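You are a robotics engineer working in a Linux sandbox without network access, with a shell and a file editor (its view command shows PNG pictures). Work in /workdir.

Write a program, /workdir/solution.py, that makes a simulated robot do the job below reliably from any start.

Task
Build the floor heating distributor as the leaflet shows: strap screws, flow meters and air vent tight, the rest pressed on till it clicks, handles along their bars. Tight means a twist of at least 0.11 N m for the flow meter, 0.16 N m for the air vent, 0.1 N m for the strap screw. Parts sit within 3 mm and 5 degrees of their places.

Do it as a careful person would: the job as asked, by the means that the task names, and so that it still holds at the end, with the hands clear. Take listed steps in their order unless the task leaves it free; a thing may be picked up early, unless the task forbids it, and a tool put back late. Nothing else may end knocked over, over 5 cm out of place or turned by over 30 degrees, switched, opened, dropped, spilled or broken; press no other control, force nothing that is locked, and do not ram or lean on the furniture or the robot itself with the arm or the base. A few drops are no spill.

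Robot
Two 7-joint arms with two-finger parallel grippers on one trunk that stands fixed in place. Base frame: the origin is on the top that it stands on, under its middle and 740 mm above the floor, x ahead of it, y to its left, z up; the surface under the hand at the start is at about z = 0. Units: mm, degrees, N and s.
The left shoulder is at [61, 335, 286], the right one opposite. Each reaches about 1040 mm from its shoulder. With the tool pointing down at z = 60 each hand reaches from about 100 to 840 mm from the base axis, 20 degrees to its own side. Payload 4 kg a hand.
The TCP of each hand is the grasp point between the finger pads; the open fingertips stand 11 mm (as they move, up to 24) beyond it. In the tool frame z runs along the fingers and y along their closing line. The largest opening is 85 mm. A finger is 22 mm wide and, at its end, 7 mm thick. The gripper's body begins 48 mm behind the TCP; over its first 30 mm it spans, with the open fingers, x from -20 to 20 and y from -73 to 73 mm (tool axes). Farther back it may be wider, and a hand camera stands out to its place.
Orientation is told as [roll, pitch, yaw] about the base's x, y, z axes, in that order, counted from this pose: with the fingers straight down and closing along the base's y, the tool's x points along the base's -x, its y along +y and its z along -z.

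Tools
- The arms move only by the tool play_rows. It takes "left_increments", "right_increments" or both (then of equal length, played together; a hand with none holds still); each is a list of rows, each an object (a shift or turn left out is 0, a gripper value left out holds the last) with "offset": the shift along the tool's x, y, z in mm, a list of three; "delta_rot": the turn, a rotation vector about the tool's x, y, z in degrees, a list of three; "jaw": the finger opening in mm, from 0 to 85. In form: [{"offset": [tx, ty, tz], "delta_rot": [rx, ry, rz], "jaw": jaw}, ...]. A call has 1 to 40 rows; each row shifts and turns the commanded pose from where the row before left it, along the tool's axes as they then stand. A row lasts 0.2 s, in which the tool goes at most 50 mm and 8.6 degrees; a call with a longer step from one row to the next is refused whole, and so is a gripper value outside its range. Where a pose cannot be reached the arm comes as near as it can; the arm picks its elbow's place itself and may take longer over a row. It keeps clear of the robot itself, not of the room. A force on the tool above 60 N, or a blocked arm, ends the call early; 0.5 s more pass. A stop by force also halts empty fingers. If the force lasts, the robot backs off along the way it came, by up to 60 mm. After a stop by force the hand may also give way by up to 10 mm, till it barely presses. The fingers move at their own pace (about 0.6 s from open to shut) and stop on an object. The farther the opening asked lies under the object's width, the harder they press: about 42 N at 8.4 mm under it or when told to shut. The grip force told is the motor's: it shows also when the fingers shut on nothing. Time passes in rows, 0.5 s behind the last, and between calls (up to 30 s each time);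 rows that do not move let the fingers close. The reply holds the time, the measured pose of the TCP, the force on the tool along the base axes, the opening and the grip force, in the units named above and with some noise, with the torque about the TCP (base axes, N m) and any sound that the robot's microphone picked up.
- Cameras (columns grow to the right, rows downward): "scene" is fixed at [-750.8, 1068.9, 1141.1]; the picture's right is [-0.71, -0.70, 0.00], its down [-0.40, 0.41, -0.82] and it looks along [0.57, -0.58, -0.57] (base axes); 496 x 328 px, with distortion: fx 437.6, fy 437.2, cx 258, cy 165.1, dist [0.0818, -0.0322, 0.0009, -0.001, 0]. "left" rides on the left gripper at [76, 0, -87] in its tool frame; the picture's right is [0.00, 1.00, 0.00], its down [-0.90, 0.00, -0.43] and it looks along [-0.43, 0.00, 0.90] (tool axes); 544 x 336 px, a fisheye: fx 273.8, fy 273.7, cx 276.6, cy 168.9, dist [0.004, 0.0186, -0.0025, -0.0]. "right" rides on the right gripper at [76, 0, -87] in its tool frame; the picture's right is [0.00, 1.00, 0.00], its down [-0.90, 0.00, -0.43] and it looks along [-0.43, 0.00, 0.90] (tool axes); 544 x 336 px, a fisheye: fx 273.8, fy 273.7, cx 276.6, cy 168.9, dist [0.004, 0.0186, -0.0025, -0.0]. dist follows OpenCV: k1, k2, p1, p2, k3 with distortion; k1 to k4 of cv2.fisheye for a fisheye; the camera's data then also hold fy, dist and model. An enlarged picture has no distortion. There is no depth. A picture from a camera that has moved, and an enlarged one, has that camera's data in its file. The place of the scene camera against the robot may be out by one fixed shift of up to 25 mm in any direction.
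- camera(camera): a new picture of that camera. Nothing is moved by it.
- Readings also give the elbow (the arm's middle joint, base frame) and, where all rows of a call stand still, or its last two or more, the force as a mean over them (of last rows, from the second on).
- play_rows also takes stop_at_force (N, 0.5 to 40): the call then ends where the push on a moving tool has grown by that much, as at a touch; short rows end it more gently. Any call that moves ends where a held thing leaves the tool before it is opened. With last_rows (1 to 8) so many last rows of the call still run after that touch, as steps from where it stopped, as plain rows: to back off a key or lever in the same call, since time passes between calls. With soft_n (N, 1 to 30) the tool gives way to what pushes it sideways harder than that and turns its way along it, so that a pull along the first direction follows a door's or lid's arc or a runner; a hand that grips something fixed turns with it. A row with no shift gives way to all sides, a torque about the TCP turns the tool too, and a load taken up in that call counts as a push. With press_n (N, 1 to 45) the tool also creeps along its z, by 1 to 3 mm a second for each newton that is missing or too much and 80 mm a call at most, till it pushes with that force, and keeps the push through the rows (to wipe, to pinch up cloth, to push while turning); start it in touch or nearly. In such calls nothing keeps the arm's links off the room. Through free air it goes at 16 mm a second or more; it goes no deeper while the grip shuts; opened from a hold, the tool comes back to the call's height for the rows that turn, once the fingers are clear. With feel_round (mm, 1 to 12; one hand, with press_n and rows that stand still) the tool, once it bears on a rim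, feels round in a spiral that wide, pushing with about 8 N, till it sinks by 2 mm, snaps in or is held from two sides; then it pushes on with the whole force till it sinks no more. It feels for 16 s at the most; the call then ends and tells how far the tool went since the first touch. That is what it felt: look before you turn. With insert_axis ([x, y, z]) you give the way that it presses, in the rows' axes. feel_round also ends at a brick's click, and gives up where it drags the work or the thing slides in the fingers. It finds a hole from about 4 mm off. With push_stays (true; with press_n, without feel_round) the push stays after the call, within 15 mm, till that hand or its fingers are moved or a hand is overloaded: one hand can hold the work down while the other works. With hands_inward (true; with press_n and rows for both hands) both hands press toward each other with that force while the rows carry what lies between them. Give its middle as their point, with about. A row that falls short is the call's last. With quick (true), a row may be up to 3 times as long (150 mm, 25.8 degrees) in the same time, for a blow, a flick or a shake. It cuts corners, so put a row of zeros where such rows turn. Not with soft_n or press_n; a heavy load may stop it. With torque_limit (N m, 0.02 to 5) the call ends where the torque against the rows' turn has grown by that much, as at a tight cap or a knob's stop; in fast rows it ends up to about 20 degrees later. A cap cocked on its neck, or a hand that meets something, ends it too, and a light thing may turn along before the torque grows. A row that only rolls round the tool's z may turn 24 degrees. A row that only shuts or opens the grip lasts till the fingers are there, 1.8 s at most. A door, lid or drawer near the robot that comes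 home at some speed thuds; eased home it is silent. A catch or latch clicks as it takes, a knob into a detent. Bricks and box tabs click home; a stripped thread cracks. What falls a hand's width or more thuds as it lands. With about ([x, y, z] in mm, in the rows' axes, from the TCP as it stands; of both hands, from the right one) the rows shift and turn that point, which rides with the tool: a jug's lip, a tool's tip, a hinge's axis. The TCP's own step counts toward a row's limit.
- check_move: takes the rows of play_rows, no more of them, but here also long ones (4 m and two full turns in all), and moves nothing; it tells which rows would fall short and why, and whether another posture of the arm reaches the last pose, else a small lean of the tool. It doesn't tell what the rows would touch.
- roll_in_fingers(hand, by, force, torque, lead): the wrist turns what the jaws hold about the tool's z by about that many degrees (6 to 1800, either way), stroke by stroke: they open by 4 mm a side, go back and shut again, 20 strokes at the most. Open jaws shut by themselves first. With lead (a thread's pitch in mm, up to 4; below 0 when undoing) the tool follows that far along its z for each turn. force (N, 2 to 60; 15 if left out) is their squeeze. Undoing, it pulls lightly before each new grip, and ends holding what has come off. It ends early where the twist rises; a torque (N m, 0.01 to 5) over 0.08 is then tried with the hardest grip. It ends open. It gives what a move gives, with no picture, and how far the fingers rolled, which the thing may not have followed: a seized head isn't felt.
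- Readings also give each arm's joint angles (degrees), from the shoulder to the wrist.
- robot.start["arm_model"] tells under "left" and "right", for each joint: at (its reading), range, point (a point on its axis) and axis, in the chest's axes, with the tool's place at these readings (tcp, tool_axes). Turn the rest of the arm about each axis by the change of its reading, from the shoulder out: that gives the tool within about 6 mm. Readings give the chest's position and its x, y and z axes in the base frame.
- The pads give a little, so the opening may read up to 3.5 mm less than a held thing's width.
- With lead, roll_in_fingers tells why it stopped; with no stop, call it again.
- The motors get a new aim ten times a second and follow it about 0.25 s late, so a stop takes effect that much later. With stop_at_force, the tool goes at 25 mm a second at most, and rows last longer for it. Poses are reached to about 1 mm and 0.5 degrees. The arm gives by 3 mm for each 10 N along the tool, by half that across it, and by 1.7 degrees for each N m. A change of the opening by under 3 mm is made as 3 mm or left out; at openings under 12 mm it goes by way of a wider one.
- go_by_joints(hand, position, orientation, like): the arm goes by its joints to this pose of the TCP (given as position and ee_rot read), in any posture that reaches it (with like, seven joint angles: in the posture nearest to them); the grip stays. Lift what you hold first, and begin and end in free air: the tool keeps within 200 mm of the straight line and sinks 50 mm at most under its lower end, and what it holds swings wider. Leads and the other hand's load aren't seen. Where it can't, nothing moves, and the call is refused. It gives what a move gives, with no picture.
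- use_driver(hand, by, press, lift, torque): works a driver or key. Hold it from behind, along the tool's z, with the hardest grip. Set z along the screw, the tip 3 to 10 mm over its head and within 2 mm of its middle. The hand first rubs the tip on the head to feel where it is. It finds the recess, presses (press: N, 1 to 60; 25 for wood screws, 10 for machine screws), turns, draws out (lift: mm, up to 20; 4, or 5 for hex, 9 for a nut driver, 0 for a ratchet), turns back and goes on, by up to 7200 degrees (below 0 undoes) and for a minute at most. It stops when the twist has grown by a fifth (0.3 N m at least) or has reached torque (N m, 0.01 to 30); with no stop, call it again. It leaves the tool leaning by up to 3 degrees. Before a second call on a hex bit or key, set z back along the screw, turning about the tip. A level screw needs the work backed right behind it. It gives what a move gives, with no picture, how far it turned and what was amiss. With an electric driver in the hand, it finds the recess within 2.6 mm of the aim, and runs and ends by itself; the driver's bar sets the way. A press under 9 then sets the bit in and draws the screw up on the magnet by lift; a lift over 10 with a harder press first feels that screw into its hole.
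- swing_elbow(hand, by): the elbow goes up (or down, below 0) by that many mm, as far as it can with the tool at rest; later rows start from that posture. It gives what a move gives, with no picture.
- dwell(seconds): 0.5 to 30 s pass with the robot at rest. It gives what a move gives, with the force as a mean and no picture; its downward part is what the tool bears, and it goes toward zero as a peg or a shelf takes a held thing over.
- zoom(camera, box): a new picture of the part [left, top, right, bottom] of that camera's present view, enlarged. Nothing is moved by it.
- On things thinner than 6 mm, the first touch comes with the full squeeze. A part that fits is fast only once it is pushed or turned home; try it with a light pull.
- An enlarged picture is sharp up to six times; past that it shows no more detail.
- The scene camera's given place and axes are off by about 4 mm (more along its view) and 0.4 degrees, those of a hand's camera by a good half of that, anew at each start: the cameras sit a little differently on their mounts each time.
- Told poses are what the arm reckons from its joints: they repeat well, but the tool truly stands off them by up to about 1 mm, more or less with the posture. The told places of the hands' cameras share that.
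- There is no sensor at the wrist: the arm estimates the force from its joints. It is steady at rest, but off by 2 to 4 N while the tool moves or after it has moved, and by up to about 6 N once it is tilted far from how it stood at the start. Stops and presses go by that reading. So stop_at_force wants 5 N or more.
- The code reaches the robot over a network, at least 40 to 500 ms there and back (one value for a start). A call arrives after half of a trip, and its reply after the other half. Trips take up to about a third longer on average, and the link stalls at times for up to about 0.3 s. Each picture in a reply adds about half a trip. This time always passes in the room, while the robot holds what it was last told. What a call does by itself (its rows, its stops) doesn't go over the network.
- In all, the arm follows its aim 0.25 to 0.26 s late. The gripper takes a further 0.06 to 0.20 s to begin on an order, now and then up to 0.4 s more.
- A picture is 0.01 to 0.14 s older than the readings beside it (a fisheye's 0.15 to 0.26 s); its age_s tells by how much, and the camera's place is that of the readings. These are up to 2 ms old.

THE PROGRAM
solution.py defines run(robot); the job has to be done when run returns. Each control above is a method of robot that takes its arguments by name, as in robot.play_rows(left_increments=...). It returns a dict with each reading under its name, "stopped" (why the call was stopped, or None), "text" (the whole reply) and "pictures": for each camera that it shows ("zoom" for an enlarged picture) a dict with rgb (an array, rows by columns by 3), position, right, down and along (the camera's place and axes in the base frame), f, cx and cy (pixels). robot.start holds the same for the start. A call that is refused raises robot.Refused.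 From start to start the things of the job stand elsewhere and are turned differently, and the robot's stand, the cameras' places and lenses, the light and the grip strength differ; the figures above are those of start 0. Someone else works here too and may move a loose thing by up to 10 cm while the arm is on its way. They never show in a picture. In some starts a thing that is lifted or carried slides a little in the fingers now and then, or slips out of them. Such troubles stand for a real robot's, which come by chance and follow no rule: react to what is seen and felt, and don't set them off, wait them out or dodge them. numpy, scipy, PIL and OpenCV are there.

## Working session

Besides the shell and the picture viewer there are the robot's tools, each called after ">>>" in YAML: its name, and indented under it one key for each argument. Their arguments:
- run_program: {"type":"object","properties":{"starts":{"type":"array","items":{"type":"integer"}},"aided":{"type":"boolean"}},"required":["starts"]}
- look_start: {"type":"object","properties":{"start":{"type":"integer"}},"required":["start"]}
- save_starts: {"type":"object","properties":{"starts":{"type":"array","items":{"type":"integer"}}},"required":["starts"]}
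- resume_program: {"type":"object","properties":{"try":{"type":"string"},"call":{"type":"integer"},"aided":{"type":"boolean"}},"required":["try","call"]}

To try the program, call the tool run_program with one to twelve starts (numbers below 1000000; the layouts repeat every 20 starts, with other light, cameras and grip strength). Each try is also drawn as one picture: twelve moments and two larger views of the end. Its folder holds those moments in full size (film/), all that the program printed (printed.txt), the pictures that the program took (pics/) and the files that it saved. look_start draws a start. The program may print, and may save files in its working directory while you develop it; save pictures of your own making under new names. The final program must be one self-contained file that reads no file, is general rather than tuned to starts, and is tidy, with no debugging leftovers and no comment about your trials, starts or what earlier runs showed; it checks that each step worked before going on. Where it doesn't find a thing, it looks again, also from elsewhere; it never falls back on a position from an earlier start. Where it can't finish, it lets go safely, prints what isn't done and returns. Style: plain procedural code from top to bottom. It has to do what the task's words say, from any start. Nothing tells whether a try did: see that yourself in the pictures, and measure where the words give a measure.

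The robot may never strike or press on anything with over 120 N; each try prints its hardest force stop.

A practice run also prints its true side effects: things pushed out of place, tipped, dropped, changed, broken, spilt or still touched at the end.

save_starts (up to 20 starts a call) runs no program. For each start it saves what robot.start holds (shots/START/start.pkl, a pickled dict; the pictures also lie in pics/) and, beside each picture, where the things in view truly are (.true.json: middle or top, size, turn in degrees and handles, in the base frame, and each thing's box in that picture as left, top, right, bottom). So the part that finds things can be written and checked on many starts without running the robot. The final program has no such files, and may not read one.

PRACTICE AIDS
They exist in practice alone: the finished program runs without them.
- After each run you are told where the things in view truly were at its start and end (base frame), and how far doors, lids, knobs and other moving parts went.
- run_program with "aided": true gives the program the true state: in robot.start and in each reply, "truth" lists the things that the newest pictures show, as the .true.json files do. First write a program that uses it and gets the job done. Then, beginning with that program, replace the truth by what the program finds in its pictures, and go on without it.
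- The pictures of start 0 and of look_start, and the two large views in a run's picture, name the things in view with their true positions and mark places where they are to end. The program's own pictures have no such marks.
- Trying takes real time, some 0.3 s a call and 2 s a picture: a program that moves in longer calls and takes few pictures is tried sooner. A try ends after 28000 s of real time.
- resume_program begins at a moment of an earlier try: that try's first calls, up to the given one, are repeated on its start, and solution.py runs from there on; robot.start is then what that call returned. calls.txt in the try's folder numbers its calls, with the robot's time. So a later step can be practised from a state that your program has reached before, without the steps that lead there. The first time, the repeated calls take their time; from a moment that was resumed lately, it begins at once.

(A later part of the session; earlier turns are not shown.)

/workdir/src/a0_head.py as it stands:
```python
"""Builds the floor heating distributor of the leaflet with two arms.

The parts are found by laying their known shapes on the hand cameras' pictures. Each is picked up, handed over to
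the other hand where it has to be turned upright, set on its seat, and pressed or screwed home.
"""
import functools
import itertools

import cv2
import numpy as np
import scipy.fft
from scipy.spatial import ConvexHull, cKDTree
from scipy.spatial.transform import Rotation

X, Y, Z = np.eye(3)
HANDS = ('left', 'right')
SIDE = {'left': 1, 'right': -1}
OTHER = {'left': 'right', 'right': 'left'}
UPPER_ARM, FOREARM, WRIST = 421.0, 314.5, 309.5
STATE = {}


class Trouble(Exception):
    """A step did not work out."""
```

```bash
cd /workdir; ls; wc -l src/*; cat mk.sh
```

```text
dev.py
devlog.py
dv.py
dv2.py
lib0.py
mk.sh
mont.py
old
pics
runs
shots
solution.py
src
start0
t_cal.py
t_run.py
t_run2.py
t_shape1.py
t_shape2.py
t_shape3.py
tmp
   24 src/a0_head.py
  115 src/a1_parts.py
   31 src/a2_hand.py
  135 src/a_geom.py
  128 src/b_fit.py
   84 src/c_arm.py
  232 src/d_move.py
   83 src/e1_look.py
  242 src/e2_find.py
  125 src/f_survey.py
  196 src/g_plan.py
  199 src/h_handle.py
  139 src/i_fit.py
  121 src/z_run.py
 1854 total
#!/bin/sh
# usage: ./mk.sh extra.py...   (src files in order, dev helpers, then the extras);  ./mk.sh final  (no dev lines)
cd /workdir; F="src/a0_head.py src/a_geom.py src/a1_parts.py src/a2_hand.py $(ls src/[b-z]*.py | LC_ALL=C sort)"
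if [ "$1" = final ]; then cat $F | grep -v '#dev$' > solution.py; else cat $F devlog.py "$@" > solution.py; fi
python -m py_compile solution.py
```

```bash
cd /workdir; cat src/a0_head.py src/a_geom.py src/a1_parts.py src/a2_hand.py
```

```text
"""Builds the floor heating distributor of the leaflet with two arms.

The parts are found by laying their known shapes on the hand cameras' pictures. Each is picked up, handed over to
the other hand where it has to be turned upright, set on its seat, and pressed or screwed home.
"""
import functools
import itertools

import cv2
import numpy as np
import scipy.fft
from scipy.spatial import ConvexHull, cKDTree
from scipy.spatial.transform import Rotation

X, Y, Z = np.eye(3)
HANDS = ('left', 'right')
SIDE = {'left': 1, 'right': -1}
OTHER = {'left': 'right', 'right': 'left'}
UPPER_ARM, FOREARM, WRIST = 421.0, 314.5, 309.5
STATE = {}


class Trouble(Exception):
    """A step did not work out."""


# ---------------------------------------------------------------- poses (4 x 4 matrices, mm)

def unit(v):
    return v / np.maximum(np.linalg.norm(v, axis=-1, keepdims=True), 1e-9)


def shift(x=0.0, y=0.0, z=0.0):
    pose = np.eye(4)
    pose[:3, 3] = x, y, z
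    return pose


def turn(axis, degrees):
    pose = np.eye(4)
    pose[:3, :3] = Rotation.from_rotvec(np.multiply(axis, degrees), degrees=True).as_matrix()
    return pose


def frame(origin, z, y):
    """The pose with this z axis and with its y axis as near to the given one as can be."""
    pose = shift(*origin)
    pose[:3, 2] = unit(np.array(z, float))
    pose[:3, 0] = unit(np.cross(y, z))
    pose[:3, 1] = np.cross(pose[:3, 2], pose[:3, 0])
    return pose


def apply(pose, points):
    return np.asarray(points, float) @ pose[:3, :3].T + pose[:3, 3]


def inverse(pose):
    return np.linalg.inv(pose)


def rotvec(matrix):
    return Rotation.from_matrix(matrix[:3, :3]).as_rotvec(degrees=True)


def angle_between(a, b):
    return np.degrees(np.arccos(np.clip(unit(a) @ unit(b), -1, 1)))


def heading(v):
    return np.degrees(np.arctan2(v[1], v[0]))


def wrap(degrees, period=360):
    return (degrees + period / 2) % period - period / 2


# ---------------------------------------------------------------- shapes, as lists of convex pieces

def piece(points, colour):
    """A convex piece: its corners, its planes, and its edges with the normals of the two faces."""
    points = np.asarray(points, float)
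    hull = ConvexHull(points)
    edges = []
    for face, corners in enumerate(hull.simplices):
        for k, other in enumerate(hull.neighbors[face]):
            normals = hull.equations[[face, other], :3]
            if face < other and normals[0] @ normals[1] < 0.9999:
                edges.append([*points[np.delete(corners, k)], *normals])
    return {'corners': points[hull.vertices], 'planes': np.unique(hull.equations.round(5), axis=0),
            'faces': points[hull.simplices], 'edges': np.array(edges), 'colour': colour}


def box(xs, ys, zs, colour, bevel=None):
    """A box; a bevel (inset, rise) adds a narrowing top."""
    points = list(itertools.product(xs, ys, zs))
    if bevel:
        inset = np.array([bevel[0], -bevel[0]])
        points += itertools.product(np.sort(xs) + inset, np.sort(ys) + inset, [max(zs) + bevel[1]])
    return piece(points, colour)


def lathe(profile, colour, sides=24, at=np.eye(4)):
    """A body turned about z from (z, radius) pairs; six sides make a hexagon."""
    angles = np.arange(sides) * 2 * np.pi / sides
    return piece(apply(at, [(r * np.cos(a), r * np.sin(a), z) for z, r in profile for a in angles]), colour)


def disc(radius, z, colour, at=np.eye(4)):
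    return lathe([(z - 0.02, radius), (z + 0.02, radius)], colour, at=at)


def corners_of(shape):
    return np.concatenate([p['corners'] for p in shape])


def skin(shape, spacing):
    """Points all over a shape's surface."""
    points = []
    for a, b, c in np.concatenate([p['faces'] for p in shape]):
        u, v = (np.linspace(0, 1, int(np.linalg.norm(side) / spacing * 1.5) + 2) for side in (b - a, c - a))
        u, v = (g.reshape(-1, 1) for g in np.meshgrid(u, v))
        points.append(a + u * (b - a) + (1 - u) * v * (c - a))
    points = np.concatenate(points)
    return np.r_[corners_of(shape), points[np.unique((points / spacing).round(), axis=0, return_index=True)[1]]]


def cast(shape, starts, rays):
    """How far along each ray the shape begins, and with which piece; infinity and -1 for a ray that misses."""
    nearest, which = np.full(len(rays), np.inf), np.full(len(rays), -1)
    for k, p in enumerate(shape):
        slope = rays @ p['planes'][:, :3].T
        cross = -(starts @ p['planes'][:, :3].T + p['planes'][:, 3] + 0.01) / np.where(slope == 0, 1e-9, slope)
        enter, leave = np.where(slope < 0, cross, 0).max(1), np.where(slope >= 0, cross, np.inf).min(1)
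        hit = (enter < leave) & (enter < nearest)
        nearest[hit], which[hit] = enter[hit], k
    return nearest, which


def hidden(shape, points, eye):
    """Which of the points a shape hides from the eye (all in the shape's frame)."""
    return cast(shape, eye, unit(points - eye))[0] < np.linalg.norm(points - eye, axis=1) - 0.25


def outline(shape, eye, spacing):
    """Points on the edges that the eye sees, with the edges' directions (in the shape's frame)."""
    a, b, n1, n2 = np.concatenate([p['edges'] for p in shape]).transpose(1, 0, 2)
    view = unit(eye - (a + b) / 2)
    face1, face2 = (n1 * view).sum(1), (n2 * view).sum(1)
    crease = ((n1 * n2).sum(1) < 0.87) & (np.minimum(face1, face2) > 0.12)
    keep = crease | ((face1 > 0) != (face2 > 0))
    a, b = a[keep], b[keep]
    ends = np.r_[0, np.cumsum(np.linalg.norm(b - a, axis=1))]
    along = np.arange(spacing / 2, ends[-1], spacing)
    k = np.searchsorted(ends, along) - 1
    way = unit(b - a)[k]
    points = a[k] + way * (along - ends[k])[:, None]
    seen = ~hidden(shape, points, eye)
    return points[seen], way[seen]


# ---------------------------------------------------------------- the parts, each in its own frame (z up as fitted)

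def plate_shape():
    shape = [box((-95, 95), (-170, 170), (0, 12), 'plate')]
    for y in (-92, 92):
        shape += [box((-78, 78), (y - 8, y + 8), (12, 42), 'steel'), disc(2.9, 74.6, 'black', shift(0, y, 0)),
                  box((-14, 14), (y - 9.4, y + 9.4), (42, 74.6), 'steel')]
        for s in (-1, 1):
            shape += [box((s * 14, s * 34.3), (y - 8, y + 8), (42, 70.4), 'steel', (2.8, 3.3)),
                      box((s * 69.6, s * 78), (y - 8, y + 8), (42, 57.4), 'steel', (2.8, 3.3)),
                      box((-14, 14), (y + s * 9.6, y + s * 15.6), (66, 77.9), 'steel', (1.7, 2.1))]
    return shape


def bar_shape(label, port):
    """The origin is in the middle of the section at the middle port; the ball valve is toward -x."""
    section = [(sy * y, sz * z) for sy in (-1, 1) for sz in (-1, 1) for y, z in ((17, 15), (16, 16))]
    level = turn(Y, 90) @ turn(Z, 30)
    shape = [piece([(x, y, z) for x in (-121, 145) for y, z in section], 'steel'),
             lathe([(16, 6.7), (24.8, 6.7), (26, 5.5)], 'brass', at=shift(128)),
             lathe([(0, 9), (25, 9)], 'steel', at=shift(-142)),
             box((-145.8, -138.2), (-3.8, 3.8), (25, 31.2), 'brass', (1.2, 1.8)),
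             lathe([(-130, 19), (-121, 19)], 'brass', 6, level), lathe([(-154, 16), (-130, 16)], 'steel', at=level),
             lathe([(-164, 19), (-154, 19)], 'steel', 6, level)]
    for s in (-1, 1):
        shape += [box((s * 79.8, s * 82.8), (-20, 20), (-19.4, 14.5), 'steel'),
                  box((-72, 72), (s * 16.8, s * 17.1), (-4, 4), label)]
    for x in (-50, 0, 50):
        shape += [lathe(port, 'brass', at=shift(x)), lathe([(-39.2, 10.4), (-16, 10.4)], 'brass', at=shift(x))]
    return shape


def handle_shape(colour):
    wing = ((8.9, 3.3), (26.5, 8.4), (26.5, 21), (15, 21), (8.9, 14))
    return [box((-8.9, 8.9), (-8.9, 8.9), (0, 14), colour)] + [
        piece([(s * x, y, z) for x, z in wing for y in (-3, 3)], colour) for s in (-1, 1)]


SHAPES = {
    'plate': plate_shape(),
    'flow bar': bar_shape('red', [(16, 6), (25.3, 6), (26.5, 4.8)]),
    'return bar': bar_shape('blue', [(16, 14.7), (23.8, 14.7), (25, 13.5)]),
    'strap': [box((-9, 9), (-73, 73), (10.7, 14.9), 'steel'), disc(3.35, 14.9, 'any')] + [
        box((-9, 9), (s * 69.7, s * 73), (0, 10.7), 'steel') for s in (-1, 1)],
    'screw': [lathe([(0, 2.2), (1, 2.9), (16, 2.9)], 'dull'), lathe([(16, 5.4), (19, 5.4), (20, 3.8)], 'steel')],
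    'flow meter': [lathe([(0, 12.7), (12.2, 12.7)], 'brass', 6, turn(Z, 30)),
                   lathe([(12.2, 10), (24, 10), (27, 7.6)], 'black'), lathe([(27, 7.5), (58, 7.5), (61, 5)], 'white'),
                   lathe([(51, 7.6), (54, 7.6)], 'red')],
    'lock ring': [lathe([(0, 14.6), (15, 14.6)], 'red'), disc(11.2, 15, 'any'), disc(11.2, 0, 'any')],
    'actuator': [lathe([(0, 19), (11, 19)], 'steel'), lathe([(11, 20), (42.7, 20), (48, 17)], 'white'),
                 lathe([(48, 11), (52, 11)], 'blue')],
    'thermometer': [lathe([(0, 12.5), (12, 12.5)], 'black'), lathe([(12, 20), (26.5, 20)], 'steel'),
                    disc(18.7, 26.5, 'white')],
    'air vent': [lathe([(0, 14), (12, 14)], 'brass', 6, turn(Z, 30)), lathe([(12, 16), (43, 16), (47, 13.2)], 'brass'),
                 lathe([(47, 3.5), (53, 3.5)], 'brass')],
    'cap': [lathe([(0, 6.5), (14, 6.5)], 'black')],
    'red handle': handle_shape('red'),
    'blue handle': handle_shape('blue'),
    'leaflet': [piece([(x, y, z) for x, z in ((0, 0), (151, 266), (160, 266), (160, 0)) for y in (-210, 210)], 'steel')],
    'cradle': [box((-102, 102), (-20, 20), (0, 6), 'wood')] + [
        box((s * 88, s * 102), (-21, 21), (0, 29), 'wood') for s in (-1, 1)],
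    'block': [box((-14, 14), (-45, 45), (0, 16), 'wood')] + [disc(2.8, 16, 'any', shift(0, y)) for y in (-25, 25)],
    'driver': [lathe([(0, 11), (4, 15), (14, 16)], 'brass'), lathe([(14, 16), (76, 15)], 'black'),
               lathe([(76, 13), (96, 13), (102, 7)], 'brass'), lathe([(102, 3), (204, 3)], 'steel')],
    'unseen': [box((-100, 800), (-800, 800), (0, 90), 'any'), box((490, 800), (-420, 420), (0, 280), 'any')],
}

# How each thing can rest, the usual way first: its turn from upright, and the turn about the vertical after which
# it looks the same.
ON_ITS_SIDE, UPRIGHT = (turn(Y, 90), 360), (np.eye(4), 0)
BAR_RESTS = [(turn(X, roll), 360) for roll in (0, 90, -90)]
HANDLE_RESTS = [(np.eye(4), 180), (turn(X, 180), 180), (turn(X, 90), 360)]
RESTS = {
    'plate': [(np.eye(4), 180)], 'cradle': [(np.eye(4), 180)], 'block': [(np.eye(4), 180)],
    'driver': [(turn(Y, 92), 360)],
    'flow bar': BAR_RESTS, 'return bar': BAR_RESTS, 'red handle': HANDLE_RESTS, 'blue handle': HANDLE_RESTS,
    'strap': [(np.eye(4), 180), (turn(Y, 180), 180), ON_ITS_SIDE],
    'screw': [(turn(Y, 79), 360), (turn(Y, 180), 0)],
    'flow meter': [(turn(Y, 96), 360), UPRIGHT],
    'lock ring': [UPRIGHT, (turn(Y, 90), 180)],
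    'actuator': [ON_ITS_SIDE, UPRIGHT, (turn(Y, 180), 0)],
    'thermometer': [UPRIGHT, (turn(Y, 180), 0), ON_ITS_SIDE, (turn(Y, 58), 360)],
    'air vent': [ON_ITS_SIDE, UPRIGHT],
    'cap': [UPRIGHT, (turn(Y, 90), 180)],
}
COUNTS = {'flow bar': 1, 'return bar': 1, 'strap': 2, 'screw': 2, 'flow meter': 3, 'lock ring': 3, 'actuator': 3,
          'thermometer': 1, 'air vent': 1, 'cap': 1, 'red handle': 1, 'blue handle': 1}
SPINS = {**dict.fromkeys(COUNTS, 15), 'flow bar': 360, 'return bar': 360, 'strap': 180, 'red handle': 180,
         'blue handle': 180}
SKINS = {kind: skin(SHAPES[kind], 4) for kind in COUNTS}
MIDDLES = {kind: (corners_of(shape).min(0) + corners_of(shape).max(0)) / 2 for kind, shape in SHAPES.items()}
LENGTHS = {kind: np.ptp(corners_of(shape), axis=0).max() for kind, shape in SHAPES.items()}


def middle_of(thing):
    return apply(thing['pose'], MIDDLES[thing['kind']])


def rested(kind, turned, x=0.0, y=0.0, ground=0.0):
    """The pose of a thing that is turned so, has its middle over (x, y) and rests on the ground."""
    pose = turned @ shift(*-MIDDLES[kind])
    return shift(x, y, ground - apply(pose, corners_of(SHAPES[kind]))[:, 2].min()) @ pose


def resting_up(kind, wish):
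    """Of the directions in a thing that can point up when it rests, the one nearest to a wished one."""
    ups = [turn(Z, spin)[:3, :3] @ turned[2, :3] for turned, _ in RESTS[kind] for spin in range(0, 360, SPINS[kind])]
    return max(ups, key=lambda up: up @ wish)


def tipped(a, b, most=180):
    """The least turn that takes one direction to another, or at most that many degrees toward it."""
    return turn(unit(np.cross(a, b)), min(angle_between(a, b), most))


# ---------------------------------------------------------------- the gripper, in the tool's frame

DOWN = np.diag([-1.0, 1.0, -1.0, 1.0])
CAMERA = frame([76, 0, -87], [-0.4305, 0, 0.9026], [-0.9026, 0, -0.4305])
PALM = [box((-19.5, 19.5), (-42, 42), (-100, -48), 'black'), lathe([(-360, 47), (-150, 47), (-100, 39)], 'black', 12),
        box((-54, -34), (-20, 20), (-119, -83), 'black'), box((38, 96), (-13, 13), (-120, -83), 'black'),
        box((30, 72), (-45, 45), (-160, -134), 'white')]


def fingertip(opening):
    """How far the fingertips stand beyond the TCP."""
    return np.interp(opening, [20, 30, 40, 50, 60, 70, 85], [24.2, 23.6, 22.7, 21.0, 19.1, 16.5, 11.3])


@functools.cache
def finger_shape(opening):
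    half, tip = opening / 2, fingertip(opening)
    links = [(14, half, tip - 37.5), (14, half + 13.5, tip - 37.5), (14, half + 26 + opening / 13, tip - 46),
             (19.5, 68, -58), (19.5, 69, -92), (19.5, 12, -92), (19.5, 12, -50)]
    return [part for s in (-1, 1) for part in (
        box((-11, 11), (s * half, s * (half + 7)), (tip - 37.5, tip), 'black'),
        box((-8, 8), (s * (half + 7), s * (half + 13)), (tip - 37.5, tip - 6), 'black'),
        piece([(side * x, s * y, z) for side in (-1, 1) for x, y, z in links], 'black'))]


@functools.cache
def gripper_skin(opening):
    fingers = finger_shape(opening)
    return np.r_[skin(fingers[:2] + fingers[3:5], 3.5), skin(fingers[2::3] + PALM[:1], 8), skin(PALM[1:], 14)]
```

```bash
cd /workdir; cat src/b_fit.py src/c_arm.py src/d_move.py
```

```text
# ---------------------------------------------------------------- pictures and fitting shapes to them

def project(view, points):
    """Pixels of base-frame points in an enlarged picture."""
    q = apply(inverse(view['pose']), points)
    return view['centre'] + view['f'] * q[..., :2] / np.maximum(q[..., 2:], 1.0)


def on_plane(view, pixels, z):
    """Where the rays through these pixels meet the level z."""
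    rays = np.c_[(np.atleast_2d(pixels) - view['centre']) / view['f'], np.ones(len(np.atleast_2d(pixels)))]
    rays = rays @ view['pose'][:3, :3].T
    eye = view['pose'][:3, 3]
    return eye + rays * ((z - eye[2]) / np.minimum(rays[:, 2], -0.05))[:, None]


def sample(image, pixels):
    """The image's values at pixels of any array shape."""
    count = pixels.size // 2
    grid = np.resize(pixels.astype(np.float32), (count // 512 + 1, 512, 2))
    values = cv2.remap(image, grid, None, cv2.INTER_LINEAR).reshape(-1, *image.shape[2:])
    return values[:count].reshape(pixels.shape[:-1] + image.shape[2:])


def colour_planes(rgb):
    """The logarithms of brightness and of two colour ratios."""
    r, g, b = cv2.split(cv2.log(cv2.GaussianBlur(rgb.astype(np.float32), (0, 0), 1.1) + 14))
    return cv2.merge([(r + g + b) / 3, r - g, g - b])


def plane_gradients(rgb):
    """Gradients along a picture's two axes; colour counts more than shade."""
    planes = colour_planes(rgb) * np.float32([1, 1.8, 1.8])
    return [cv2.Sobel(planes, -1, dx, 1 - dx, scale=0.125) for dx in (1, 0)]


def remembered(work):
    """Keeps what is worked out from a view, though only for the last few pictures, to spare memory."""
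    kept = []

    def fetch(view):
        if not any(view['rgb'] is rgb for rgb, _ in kept):
            kept[:] = kept[-2:] + [(view['rgb'], work(view))]
        return next(value for rgb, value in kept if view['rgb'] is rgb)
    return fetch


@remembered
def gradients(view):
    return plane_gradients(view['rgb'])


def edge_search(view, shape, pose, reach, count):
    """For points on the shape's outline: the picture's strongest edges across it, within reach (mm)."""
    eye = apply(inverse(pose), view['pose'][:3, 3])
    corners = corners_of(shape)
    scale = view['f'] / np.linalg.norm(corners.mean(0) - eye)
    points, way = outline(shape, eye, max(2.5 / scale, np.ptp(corners, axis=0).sum() * 4 / count))
    points, way = apply(pose, points), way @ pose[:3, :3].T
    pixels = project(view, points)
    tangent = project(view, points + 0.1 * way) - pixels
    free = (sample(view['free'], pixels) > 0) & (np.linalg.norm(tangent, axis=1) > 0.02 * scale)
    share = free.mean() if len(free) else 0.0
    points, pixels, tangent = points[free], pixels[free], unit(tangent[free])
    normal = tangent[:, ::-1] * [1, -1]
    steps = np.arange(-int(reach * scale) - 3, int(reach * scale) + 4)
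    line = pixels[:, None] + steps[:, None] * normal[:, None]
    gx, gy = (sample(g, line) for g in gradients(view))
    across = np.linalg.norm(gx * normal[:, None, :1] + gy * normal[:, None, 1:], axis=2)
    along = np.linalg.norm(gx * tangent[:, None, :1] + gy * tangent[:, None, 1:], axis=2)
    before, here, after = across[:, :-2], across[:, 1:-1], across[:, 2:]
    power = np.maximum(here - 1.5 * along[:, 1:-1], 0) * (here >= before) * (here > after)
    offset = steps[1:-1] + 0.5 * (before - after) / np.minimum(before - 2 * here + after, -1e-6)
    best = np.argsort(-power, axis=1)[:, :5]
    power, offset = np.take_along_axis(power, best, 1), np.take_along_axis(offset, best, 1)
    return {'points': points, 'pixels': pixels, 'normal': normal, 'scale': scale, 'share': share,
            'offset': np.clip(offset, steps[0], steps[-1]), 'strength': power ** 2 / (power ** 2 + 0.035 ** 2)}


def twisted(pivot, twist):
    """The base-frame motion that shifts by twist[:3] and turns by twist[3:] (degrees) in the pivot's frame."""
    return pivot @ shift(*twist[:3]) @ turn(twist[3:], 1) @ inverse(pivot)


def solve_edges(found, slopes, reach, stiffness):
    """The change of the unknowns that lays most outline points on edges, sought with a narrowing window."""
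    offset = np.concatenate([f['offset'] / f['scale'] for f in found])
    strength = np.concatenate([f['strength'] for f in found])
    pixel = np.concatenate([np.full(len(f['offset']), 1 / f['scale']) for f in found])
    slopes = np.concatenate(slopes)
    change = np.zeros(slopes.shape[1])
    for width in reach * np.geomspace(0.6, 0.15, 9):
        miss = offset - (slopes @ change)[:, None]
        pull = strength * np.exp(-0.5 * (miss / np.maximum(width, 0.8 * pixel)[:, None]) ** 2)
        pull /= pull.sum(1, keepdims=True) + 0.25
        normal_matrix = slopes.T @ (slopes * pull.sum(1)[:, None]) + np.diag(stiffness)
        change += np.linalg.solve(normal_matrix, slopes.T @ (pull * miss).sum(1) - stiffness * change)
    return change


def edge_slopes(view, found, motions):
    """How far (mm) each small motion carries the outline points across their edges."""
    return np.stack([((project(view, apply(m, found['points'])) - found['pixels']) * found['normal']).sum(1)
                     for m in motions], axis=1) / found['scale']


def edge_score(found):
    """The share of outline points that lie on an edge."""
    hits = [(f['strength'] * (np.abs(f['offset']) < max(1.6, 0.45 * f['scale']))).max(1, initial=0) for f in found]
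    return np.concatenate(hits).sum() / max(sum(map(len, hits)), 20)


def fit(views, shape, pose, free, reaches=(4, 2, 1), axes=np.eye(4), count=400):
    """Moves a shape till its outline lies on the views' edges; returns its pose and the score.

    free lists what may change: 0 to 2 are shifts along, 3 to 5 turns about the given axes."""
    for reach in reaches:
        pivot = shift(*apply(pose, corners_of(shape).mean(0)))
        pivot[:3, :3] = axes[:3, :3]
        motions = [twisted(pivot, 0.1 * np.eye(6)[k]) for k in free]
        found = [edge_search(view, shape, pose, reach, count) for view in views]
        slopes = [10 * edge_slopes(view, f, motions) for view, f in zip(views, found)]
        twist = np.zeros(6)
        twist[list(free)] = solve_edges(found, slopes, reach, np.where(np.array(free) < 3, 0.3, 0.02))
        pose = twisted(pivot, twist) @ pose
    return pose, edge_score([edge_search(view, shape, pose, 0.6, count) for view in views])


# ---------------------------------------------------------------- the arms' kinematics

def arm_pose(hand, joints):
    """The tool's pose at these joint angles, and each joint's point and axis."""
    model = STATE['model'][hand]
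    pose, points, axes = shift(*STATE['chest']), [], []
    for point, axis, angle in zip(model['point'], model['axis'], np.radians(joints - model['at'])):
        points.append(pose[:3, :3] @ point + pose[:3, 3])
        axes.append(pose[:3, :3] @ axis)
        step = np.eye(4)
        step[:3, :3] = cv2.Rodrigues(axis * angle)[0]
        step[:3, 3] = point - step[:3, :3] @ point
        pose = pose @ step
    return pose @ model['tool'], np.array(points), np.array(axes)


def follow(hand, joints, goal, steps=3, weights=np.ones(7)):
    """The joint angles that reach the goal with the least change, or None."""
    for _ in range(steps):
        pose, points, axes = arm_pose(hand, joints)
        error = np.r_[(goal[:3, 3] - pose[:3, 3]) / 300, cv2.Rodrigues(goal[:3, :3] @ pose[:3, :3].T)[0].ravel()]
        if np.linalg.norm(error) < 0.002:
            return joints
        jacobian = np.r_[np.cross(axes, pose[:3, 3] - points).T / 300, axes.T] * weights
        change = weights * (jacobian.T @ np.linalg.solve(jacobian @ jacobian.T + 1e-3 * np.eye(6), error))
        joints = joints + np.degrees(change) * min(1, 0.6 / np.abs(change).max())
    return joints if np.linalg.norm(error) < 0.02 else None


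def joint_room(hand, joints):
    """Degrees left to the nearest joint limit; the elbow needs least."""
    low, high = STATE['model'][hand]['range'].T
    return (np.minimum(joints - low, high - joints) * [1, 1, 1, 3, 1.5, 1.5, 0.7]).min()


def wrist_reach(hand, tool):
    """The way from the shoulder to the wrist."""
    return apply(tool, [0, 0, -WRIST]) - STATE['chest'] - STATE['model'][hand]['point'][1]


def postures(hand, goal):
    """Elbow-up postures that reach the goal clear of the joint limits, the plainest first."""
    reach = wrist_reach(hand, goal)
    span = np.linalg.norm(reach)
    if not 255 < span < 722:
        return
    elbow = 180 - np.degrees(np.arccos((UPPER_ARM ** 2 + FOREARM ** 2 - span ** 2) / (2 * UPPER_ARM * FOREARM)))
    lean = angle_between(reach, Z) - np.degrees(np.arcsin(FOREARM * np.sin(np.radians(elbow)) / span))
    for swivel, (roll, bend) in itertools.product((0, 35, -35), ((0, 50), (0, -50), (90, 50), (-90, 50))):
        joints = np.array([-SIDE[hand] * heading(reach), lean, swivel, elbow, roll, bend, 0.0])
        pose, _, axes = arm_pose(hand, joints)
        joints[6] = rotvec(goal @ inverse(pose)) @ axes[6]
        joints = follow(hand, joints, goal, 25, np.array([1, 1, 0, 1, 1, 1, 1.0]))
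        if joints is not None:
            joints = wrap(joints)
            if joint_room(hand, joints) > 10 and abs(joints[4]) < 125 and abs(joints[1]) < 95:
                yield joints


def between(start, goal, step=40.0, turn_step=8.0):
    """Poses along the straight way from one pose to another."""
    tip = np.cross(start[:3, 2], goal[:3, 2])
    tip = unit(tip) * angle_between(start[:3, 2], goal[:3, 2])
    spin = rotvec(inverse(turn(tip, 1) @ start) @ goal)[2]
    way = goal[:3, 3] - start[:3, 3]
    count = int(max(np.linalg.norm(way) / step, np.hypot(np.linalg.norm(tip), spin) / turn_step)) + 1
    poses = []
    for share in np.arange(1, count + 1) / count:
        poses.append(turn(tip, share) @ start @ turn(Z, spin * share))
        poses[-1][:3, 3] = start[:3, 3] + way * share
    return poses


def rehearse(hand, joints, poses, room=6):
    """The joint angles along these poses, or None where a joint would come near its limit."""
    least, track = min(room, joint_room(hand, joints) - 1), []
    for pose in poses:
        joints = follow(hand, joints, pose, 6)
        if joints is None or joint_room(hand, joints) < least:
            return None
        track.append(joints)
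    return track


# ---------------------------------------------------------------- what stands in the way

MAP_CORNER, MAP_SIZE = np.array([-450, -1050]), np.array([1500, 2100])
ROBOT_FEET = [lathe([(0, 51), (55, 51)], 'black', 16), box((-170, 77), (-29, 29), (85, 103), 'black')] + [
    lathe([(0, 50), (340, 50)], 'white', 12, shift(60, y)) for y in (-330, 330)]
ROBOT_POST = piece([(x, y, z) for x, z in ((30, 0), (30, 110), (-300, 900), (-450, 0)) for y in (-26, 26)], 'black')


def height_map(things):
    """The height of the highest thing over each square millimetre of the table."""
    heights = np.zeros(MAP_SIZE, np.float32)
    for shape, pose in [(ROBOT_FEET + [ROBOT_POST], np.eye(4))] + [(SHAPES[t['kind']], t['pose']) for t in things]:
        for p in shape:
            corners, planes = apply(pose, p['corners']), p['planes'] @ inverse(pose)
            cells = np.clip((corners[:, :2] - MAP_CORNER).round().astype(np.int32), 0, MAP_SIZE - 1)
            low, high = cells.min(0), cells.max(0) + 1
            inside = cv2.fillConvexPoly(np.zeros(high - low, np.uint8), cv2.convexHull((cells - low)[:, ::-1].copy()), 1)
            x, y = np.ogrid[low[0]:high[0], low[1]:high[1]]
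            top = np.full(inside.shape, corners[:, 2].max())
            for a, b, c, d in planes[planes[:, 2] > 0.3]:
                top = np.minimum(top, -(a * (x + MAP_CORNER[0]) + b * (y + MAP_CORNER[1]) + d) / c)
            heights[x, y] = np.maximum(heights[x, y], top * inside)
    return heights


def widened(heights, margin):
    """The map with everything grown sideways by a margin."""
    return cv2.dilate(heights, np.ones((2 * margin + 1,) * 2, np.uint8))


def airspace():
    """The map that a travelling hand has to stay above."""
    return widened(height_map(standing()), 14) + 14


def gap(heights, points):
    """How far the lowest of the points is above the map."""
    cells = np.clip((points[:, :2] - MAP_CORNER).round().astype(int), 0, MAP_SIZE - 1)
    return (points[:, 2] - heights[cells[:, 0], cells[:, 1]]).min()


def standing(but=None):
    """All known things that are in no hand."""
    return [t for t in STATE['things'] if t is not but and not any(t is held for held in STATE['held'].values())]


def load_skin(hand):
    """Points on a gripper and on what it holds, in the tool's frame."""
    held, points = STATE['held'][hand], gripper_skin(round(opening_of(hand)))
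    return points if held is None else np.r_[points, apply(held['grasp'], SKINS[held['kind']])]


def skeleton(hand, joints):
    """Balls (x, y, z, radius) that fill an arm: ten in the upper arm, ten in the forearm, the rest in the hand."""
    pose, points, _ = arm_pose(hand, joints)
    hand_balls = np.r_[np.linspace([0, 0, -280, 50], [0, 0, -100, 50], 6),
                       [[0, 40, -65, 40], [0, -40, -65, 40], [0, 35, -10, 35], [0, -35, -10, 35], [65, 0, -125, 50]]]
    held = STATE['held'][hand]
    if held and LENGTHS[held['kind']] > 100:
        hand_balls = np.r_[hand_balls, [[*p, 15] for p in apply(held['grasp'], SKINS[held['kind']][::25])]]
    links = np.r_[np.linspace(points[1], points[3], 10), np.linspace(points[3], points[5], 10)]
    return np.r_[np.c_[links, np.full(20, 55.0)], np.c_[apply(pose, hand_balls[:, :3]), hand_balls[:, 3]]]


def ball_gap(a, b):
    return (np.linalg.norm(a[:, None, :3] - b[:, :3], axis=2) - a[:, None, 3] - b[:, 3]).min()


def free_posture(hand, joints, heights, points):
    """Whether the arm is clear of the map, of its own upper arm and of the other arm."""
    balls = skeleton(hand, joints)
    return (gap(heights, apply(arm_pose(hand, joints)[0], points)) > 0 and ball_gap(balls[22:], balls[:8]) > 5
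            and ball_gap(balls, skeleton(OTHER[hand], joints_of(OTHER[hand]))) > 25)


# ---------------------------------------------------------------- moving the arms

def call(control, **arguments):
    """Uses one of the robot's controls and keeps its readings."""
    try:
        reply = getattr(STATE['robot'], control)(**arguments)
    except STATE['robot'].Refused as refusal:
        raise Trouble(f'{control} was refused: {refusal}') from None
    STATE['reading'] = {**STATE['reading'], **reply}
    STATE['snaps'] += any('heard' in line and ('snap' in line or 'click' in line) for line in reply['text'].splitlines())
    log_call(control, arguments, reply)  #dev
    return reply


def tool_of(hand):
    pose = shift(*STATE['reading'][hand + '_position'])
    pose[:3, :3] = Rotation.from_euler('xyz', STATE['reading'][hand + '_ee_rot'], degrees=True).as_matrix()
    return pose @ DOWN


def joints_of(hand):
    return np.array(STATE['reading'][hand + '_joint angles'], float)


def opening_of(hand):
    return float(np.clip(STATE['reading'][hand + '_grip_width'], 0, 85))


def miss(a, b):
    """How far apart two poses are, in mm or degrees, whichever is more."""
    return max(np.linalg.norm(a[:3, 3] - b[:3, 3]), np.linalg.norm(rotvec(inverse(a) @ b)))


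def play(hand, poses, jaw=None, **options):
    """Runs rows through these poses; the reply is that of the last call."""
    for first in range(0, len(poses), 40):
        rows = []
        for pose in poses[first:first + 40]:
            step = inverse(STATE['aim'][hand]) @ pose
            rows.append({'offset': step[:3, 3].tolist(), 'delta_rot': rotvec(step).tolist()})
            rows[-1].update({} if jaw is None else {'jaw': float(np.clip(jaw, 0, 85))})
            STATE['aim'][hand] = pose
        reply = call('play_rows', **{hand + '_increments': rows}, **options)
        if reply['stopped']:
            STATE['aim'][hand] = tool_of(hand)
            break
    return reply


def rest(hand, rows=2, **options):
    return play(hand, [STATE['aim'][hand]] * rows, **options)


def set_jaws(hand, opening):
    """Opens or shuts the fingers; returns the opening that they reach."""
    play(hand, [STATE['aim'][hand]], opening)
    return opening_of(hand)


def move(hand, goal, step=40.0, jaw=None, within=3.0):
    """Goes straight to a pose in free air, and corrects what the tool misses it by."""
    for _ in range(3):
        reply = play(hand, between(STATE['aim'][hand], goal, step) + [goal], jaw)
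        if reply['stopped']:
            raise Trouble(f'the {hand} hand was stopped: {reply["stopped"]}')
        if miss(tool_of(hand), goal) < within:
            return
        STATE['aim'][hand] = tool_of(hand)
    if miss(tool_of(hand), goal) > max(within, 3):
        raise Trouble(f'the {hand} hand fell short')


def lifted(hand, joints, by):
    """The posture with the tool that much higher, or None."""
    pose = arm_pose(hand, joints)[0]
    track = rehearse(hand, joints, between(pose, shift(z=by) @ pose))
    return track and track[-1]


def route(hand, last, heights):
    """Postures between which the arm can go by its joints, clear of everything; None if there are none."""
    first, points = joints_of(hand), load_skin(hand)
    ups = [[[]] + [[q] for by in (70, 180) if (q := lifted(hand, end, by)) is not None] for end in (first, last)]
    hubs = [[], [next(postures(hand, HUB[hand]))]]
    ways = [[first] + a + hub + b + [last] for hub in hubs for a in ups[0] for b in ups[1]]
    for way in sorted(ways, key=lambda w: np.abs(np.diff(w, axis=0)).max(1).sum() + 25 * len(w)):
        track = np.concatenate([np.linspace(a, b, int(np.abs(b - a).max() / 3) + 2)[1:] for a, b in zip(way, way[1:])])
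        if all(free_posture(hand, joints, heights, points) for joints in track):
            return way[1:]
    return None


def travel(hand, goal, posture=None):
    """Takes the tool to a pose in free air, by the joints and round all that stands in the way."""
    heights = airspace()
    back_out(hand, heights)
    ends = postures(hand, goal) if posture is None else [posture]
    way = next(filter(None, (route(hand, last, heights) for last in itertools.islice(ends, 3))), None)
    if way is None:
        raise Trouble(f'the {hand} hand has no free way')
    for last in way:
        first = joints_of(hand)
        steps = np.linspace(first, last, int(np.abs(last - first).max() / 65) + 2)[1:]
        for joints in steps:
            swing(hand, goal if last is way[-1] and np.allclose(joints, last) else arm_pose(hand, joints)[0], joints)
    if miss(tool_of(hand), goal) > 3:
        move(hand, goal)


def swing(hand, goal, joints):
    """One short leg of a journey."""
    orientation = Rotation.from_matrix((goal @ DOWN)[:3, :3]).as_euler('xyz', degrees=True)
    try:
        reply = call('go_by_joints', hand=hand, position=goal[:3, 3].tolist(), orientation=orientation.tolist(),
                     like=joints.tolist())
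    except Trouble:
        move(hand, goal)
        return
    STATE['aim'][hand] = tool_of(hand) if reply['stopped'] else goal
    if reply['stopped']:
        raise Trouble(f'the {hand} arm was stopped: {reply["stopped"]}')


def back_out(hand, heights):
    """Raises the tool till it is clear of the map."""
    lack = -gap(heights, apply(tool_of(hand), load_skin(hand)))
    if -4 < lack < 150:
        move(hand, shift(z=lack + 10) @ STATE['aim'][hand])


HUB = {hand: shift(360, SIDE[hand] * 330, 360) @ turn(Z, 180) @ DOWN for hand in HANDS}
PARKED = {hand: shift(290, SIDE[hand] * 580, 330) @ turn(Z, 180 + SIDE[hand] * 47) @ DOWN for hand in HANDS}


def park(hand):
    if miss(tool_of(hand), PARKED[hand]) > 10:
        travel(hand, PARKED[hand])


def wake(robot):
    """Reads the start, and brings both hands up and apart."""
    start = robot.start
    STATE.update(robot=robot, reading=start, chest=np.array(start['chest position']), model={}, aim={}, snaps=0,
                 held=dict.fromkeys(HANDS), mount={hand: np.eye(4) for hand in HANDS},
                 things=[{'kind': 'unseen', 'pose': np.eye(4)}])
    STATE['last seen'] = {}
    for hand in HANDS:
        model = {name: np.array(value, float) for name, value in start['arm_model'][hand].items()}
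        model.update(axis=unit(model['axis']), tool=frame(model['tcp'], *model['tool_axes'][:0:-1]))
        STATE['model'][hand], STATE['aim'][hand] = model, tool_of(hand)
    for hand in sorted(HANDS, key=lambda h: -SIDE[h] * tool_of(h)[1, 3]):
        x, y, z = tool_of(hand)[:3, 3]
        move(hand, shift(380 - x, SIDE[hand] * max(0, 250 - SIDE[hand] * y), max(0, 330 - z)) @ tool_of(hand), jaw=85)
    for hand in HANDS:
        park(hand)
```

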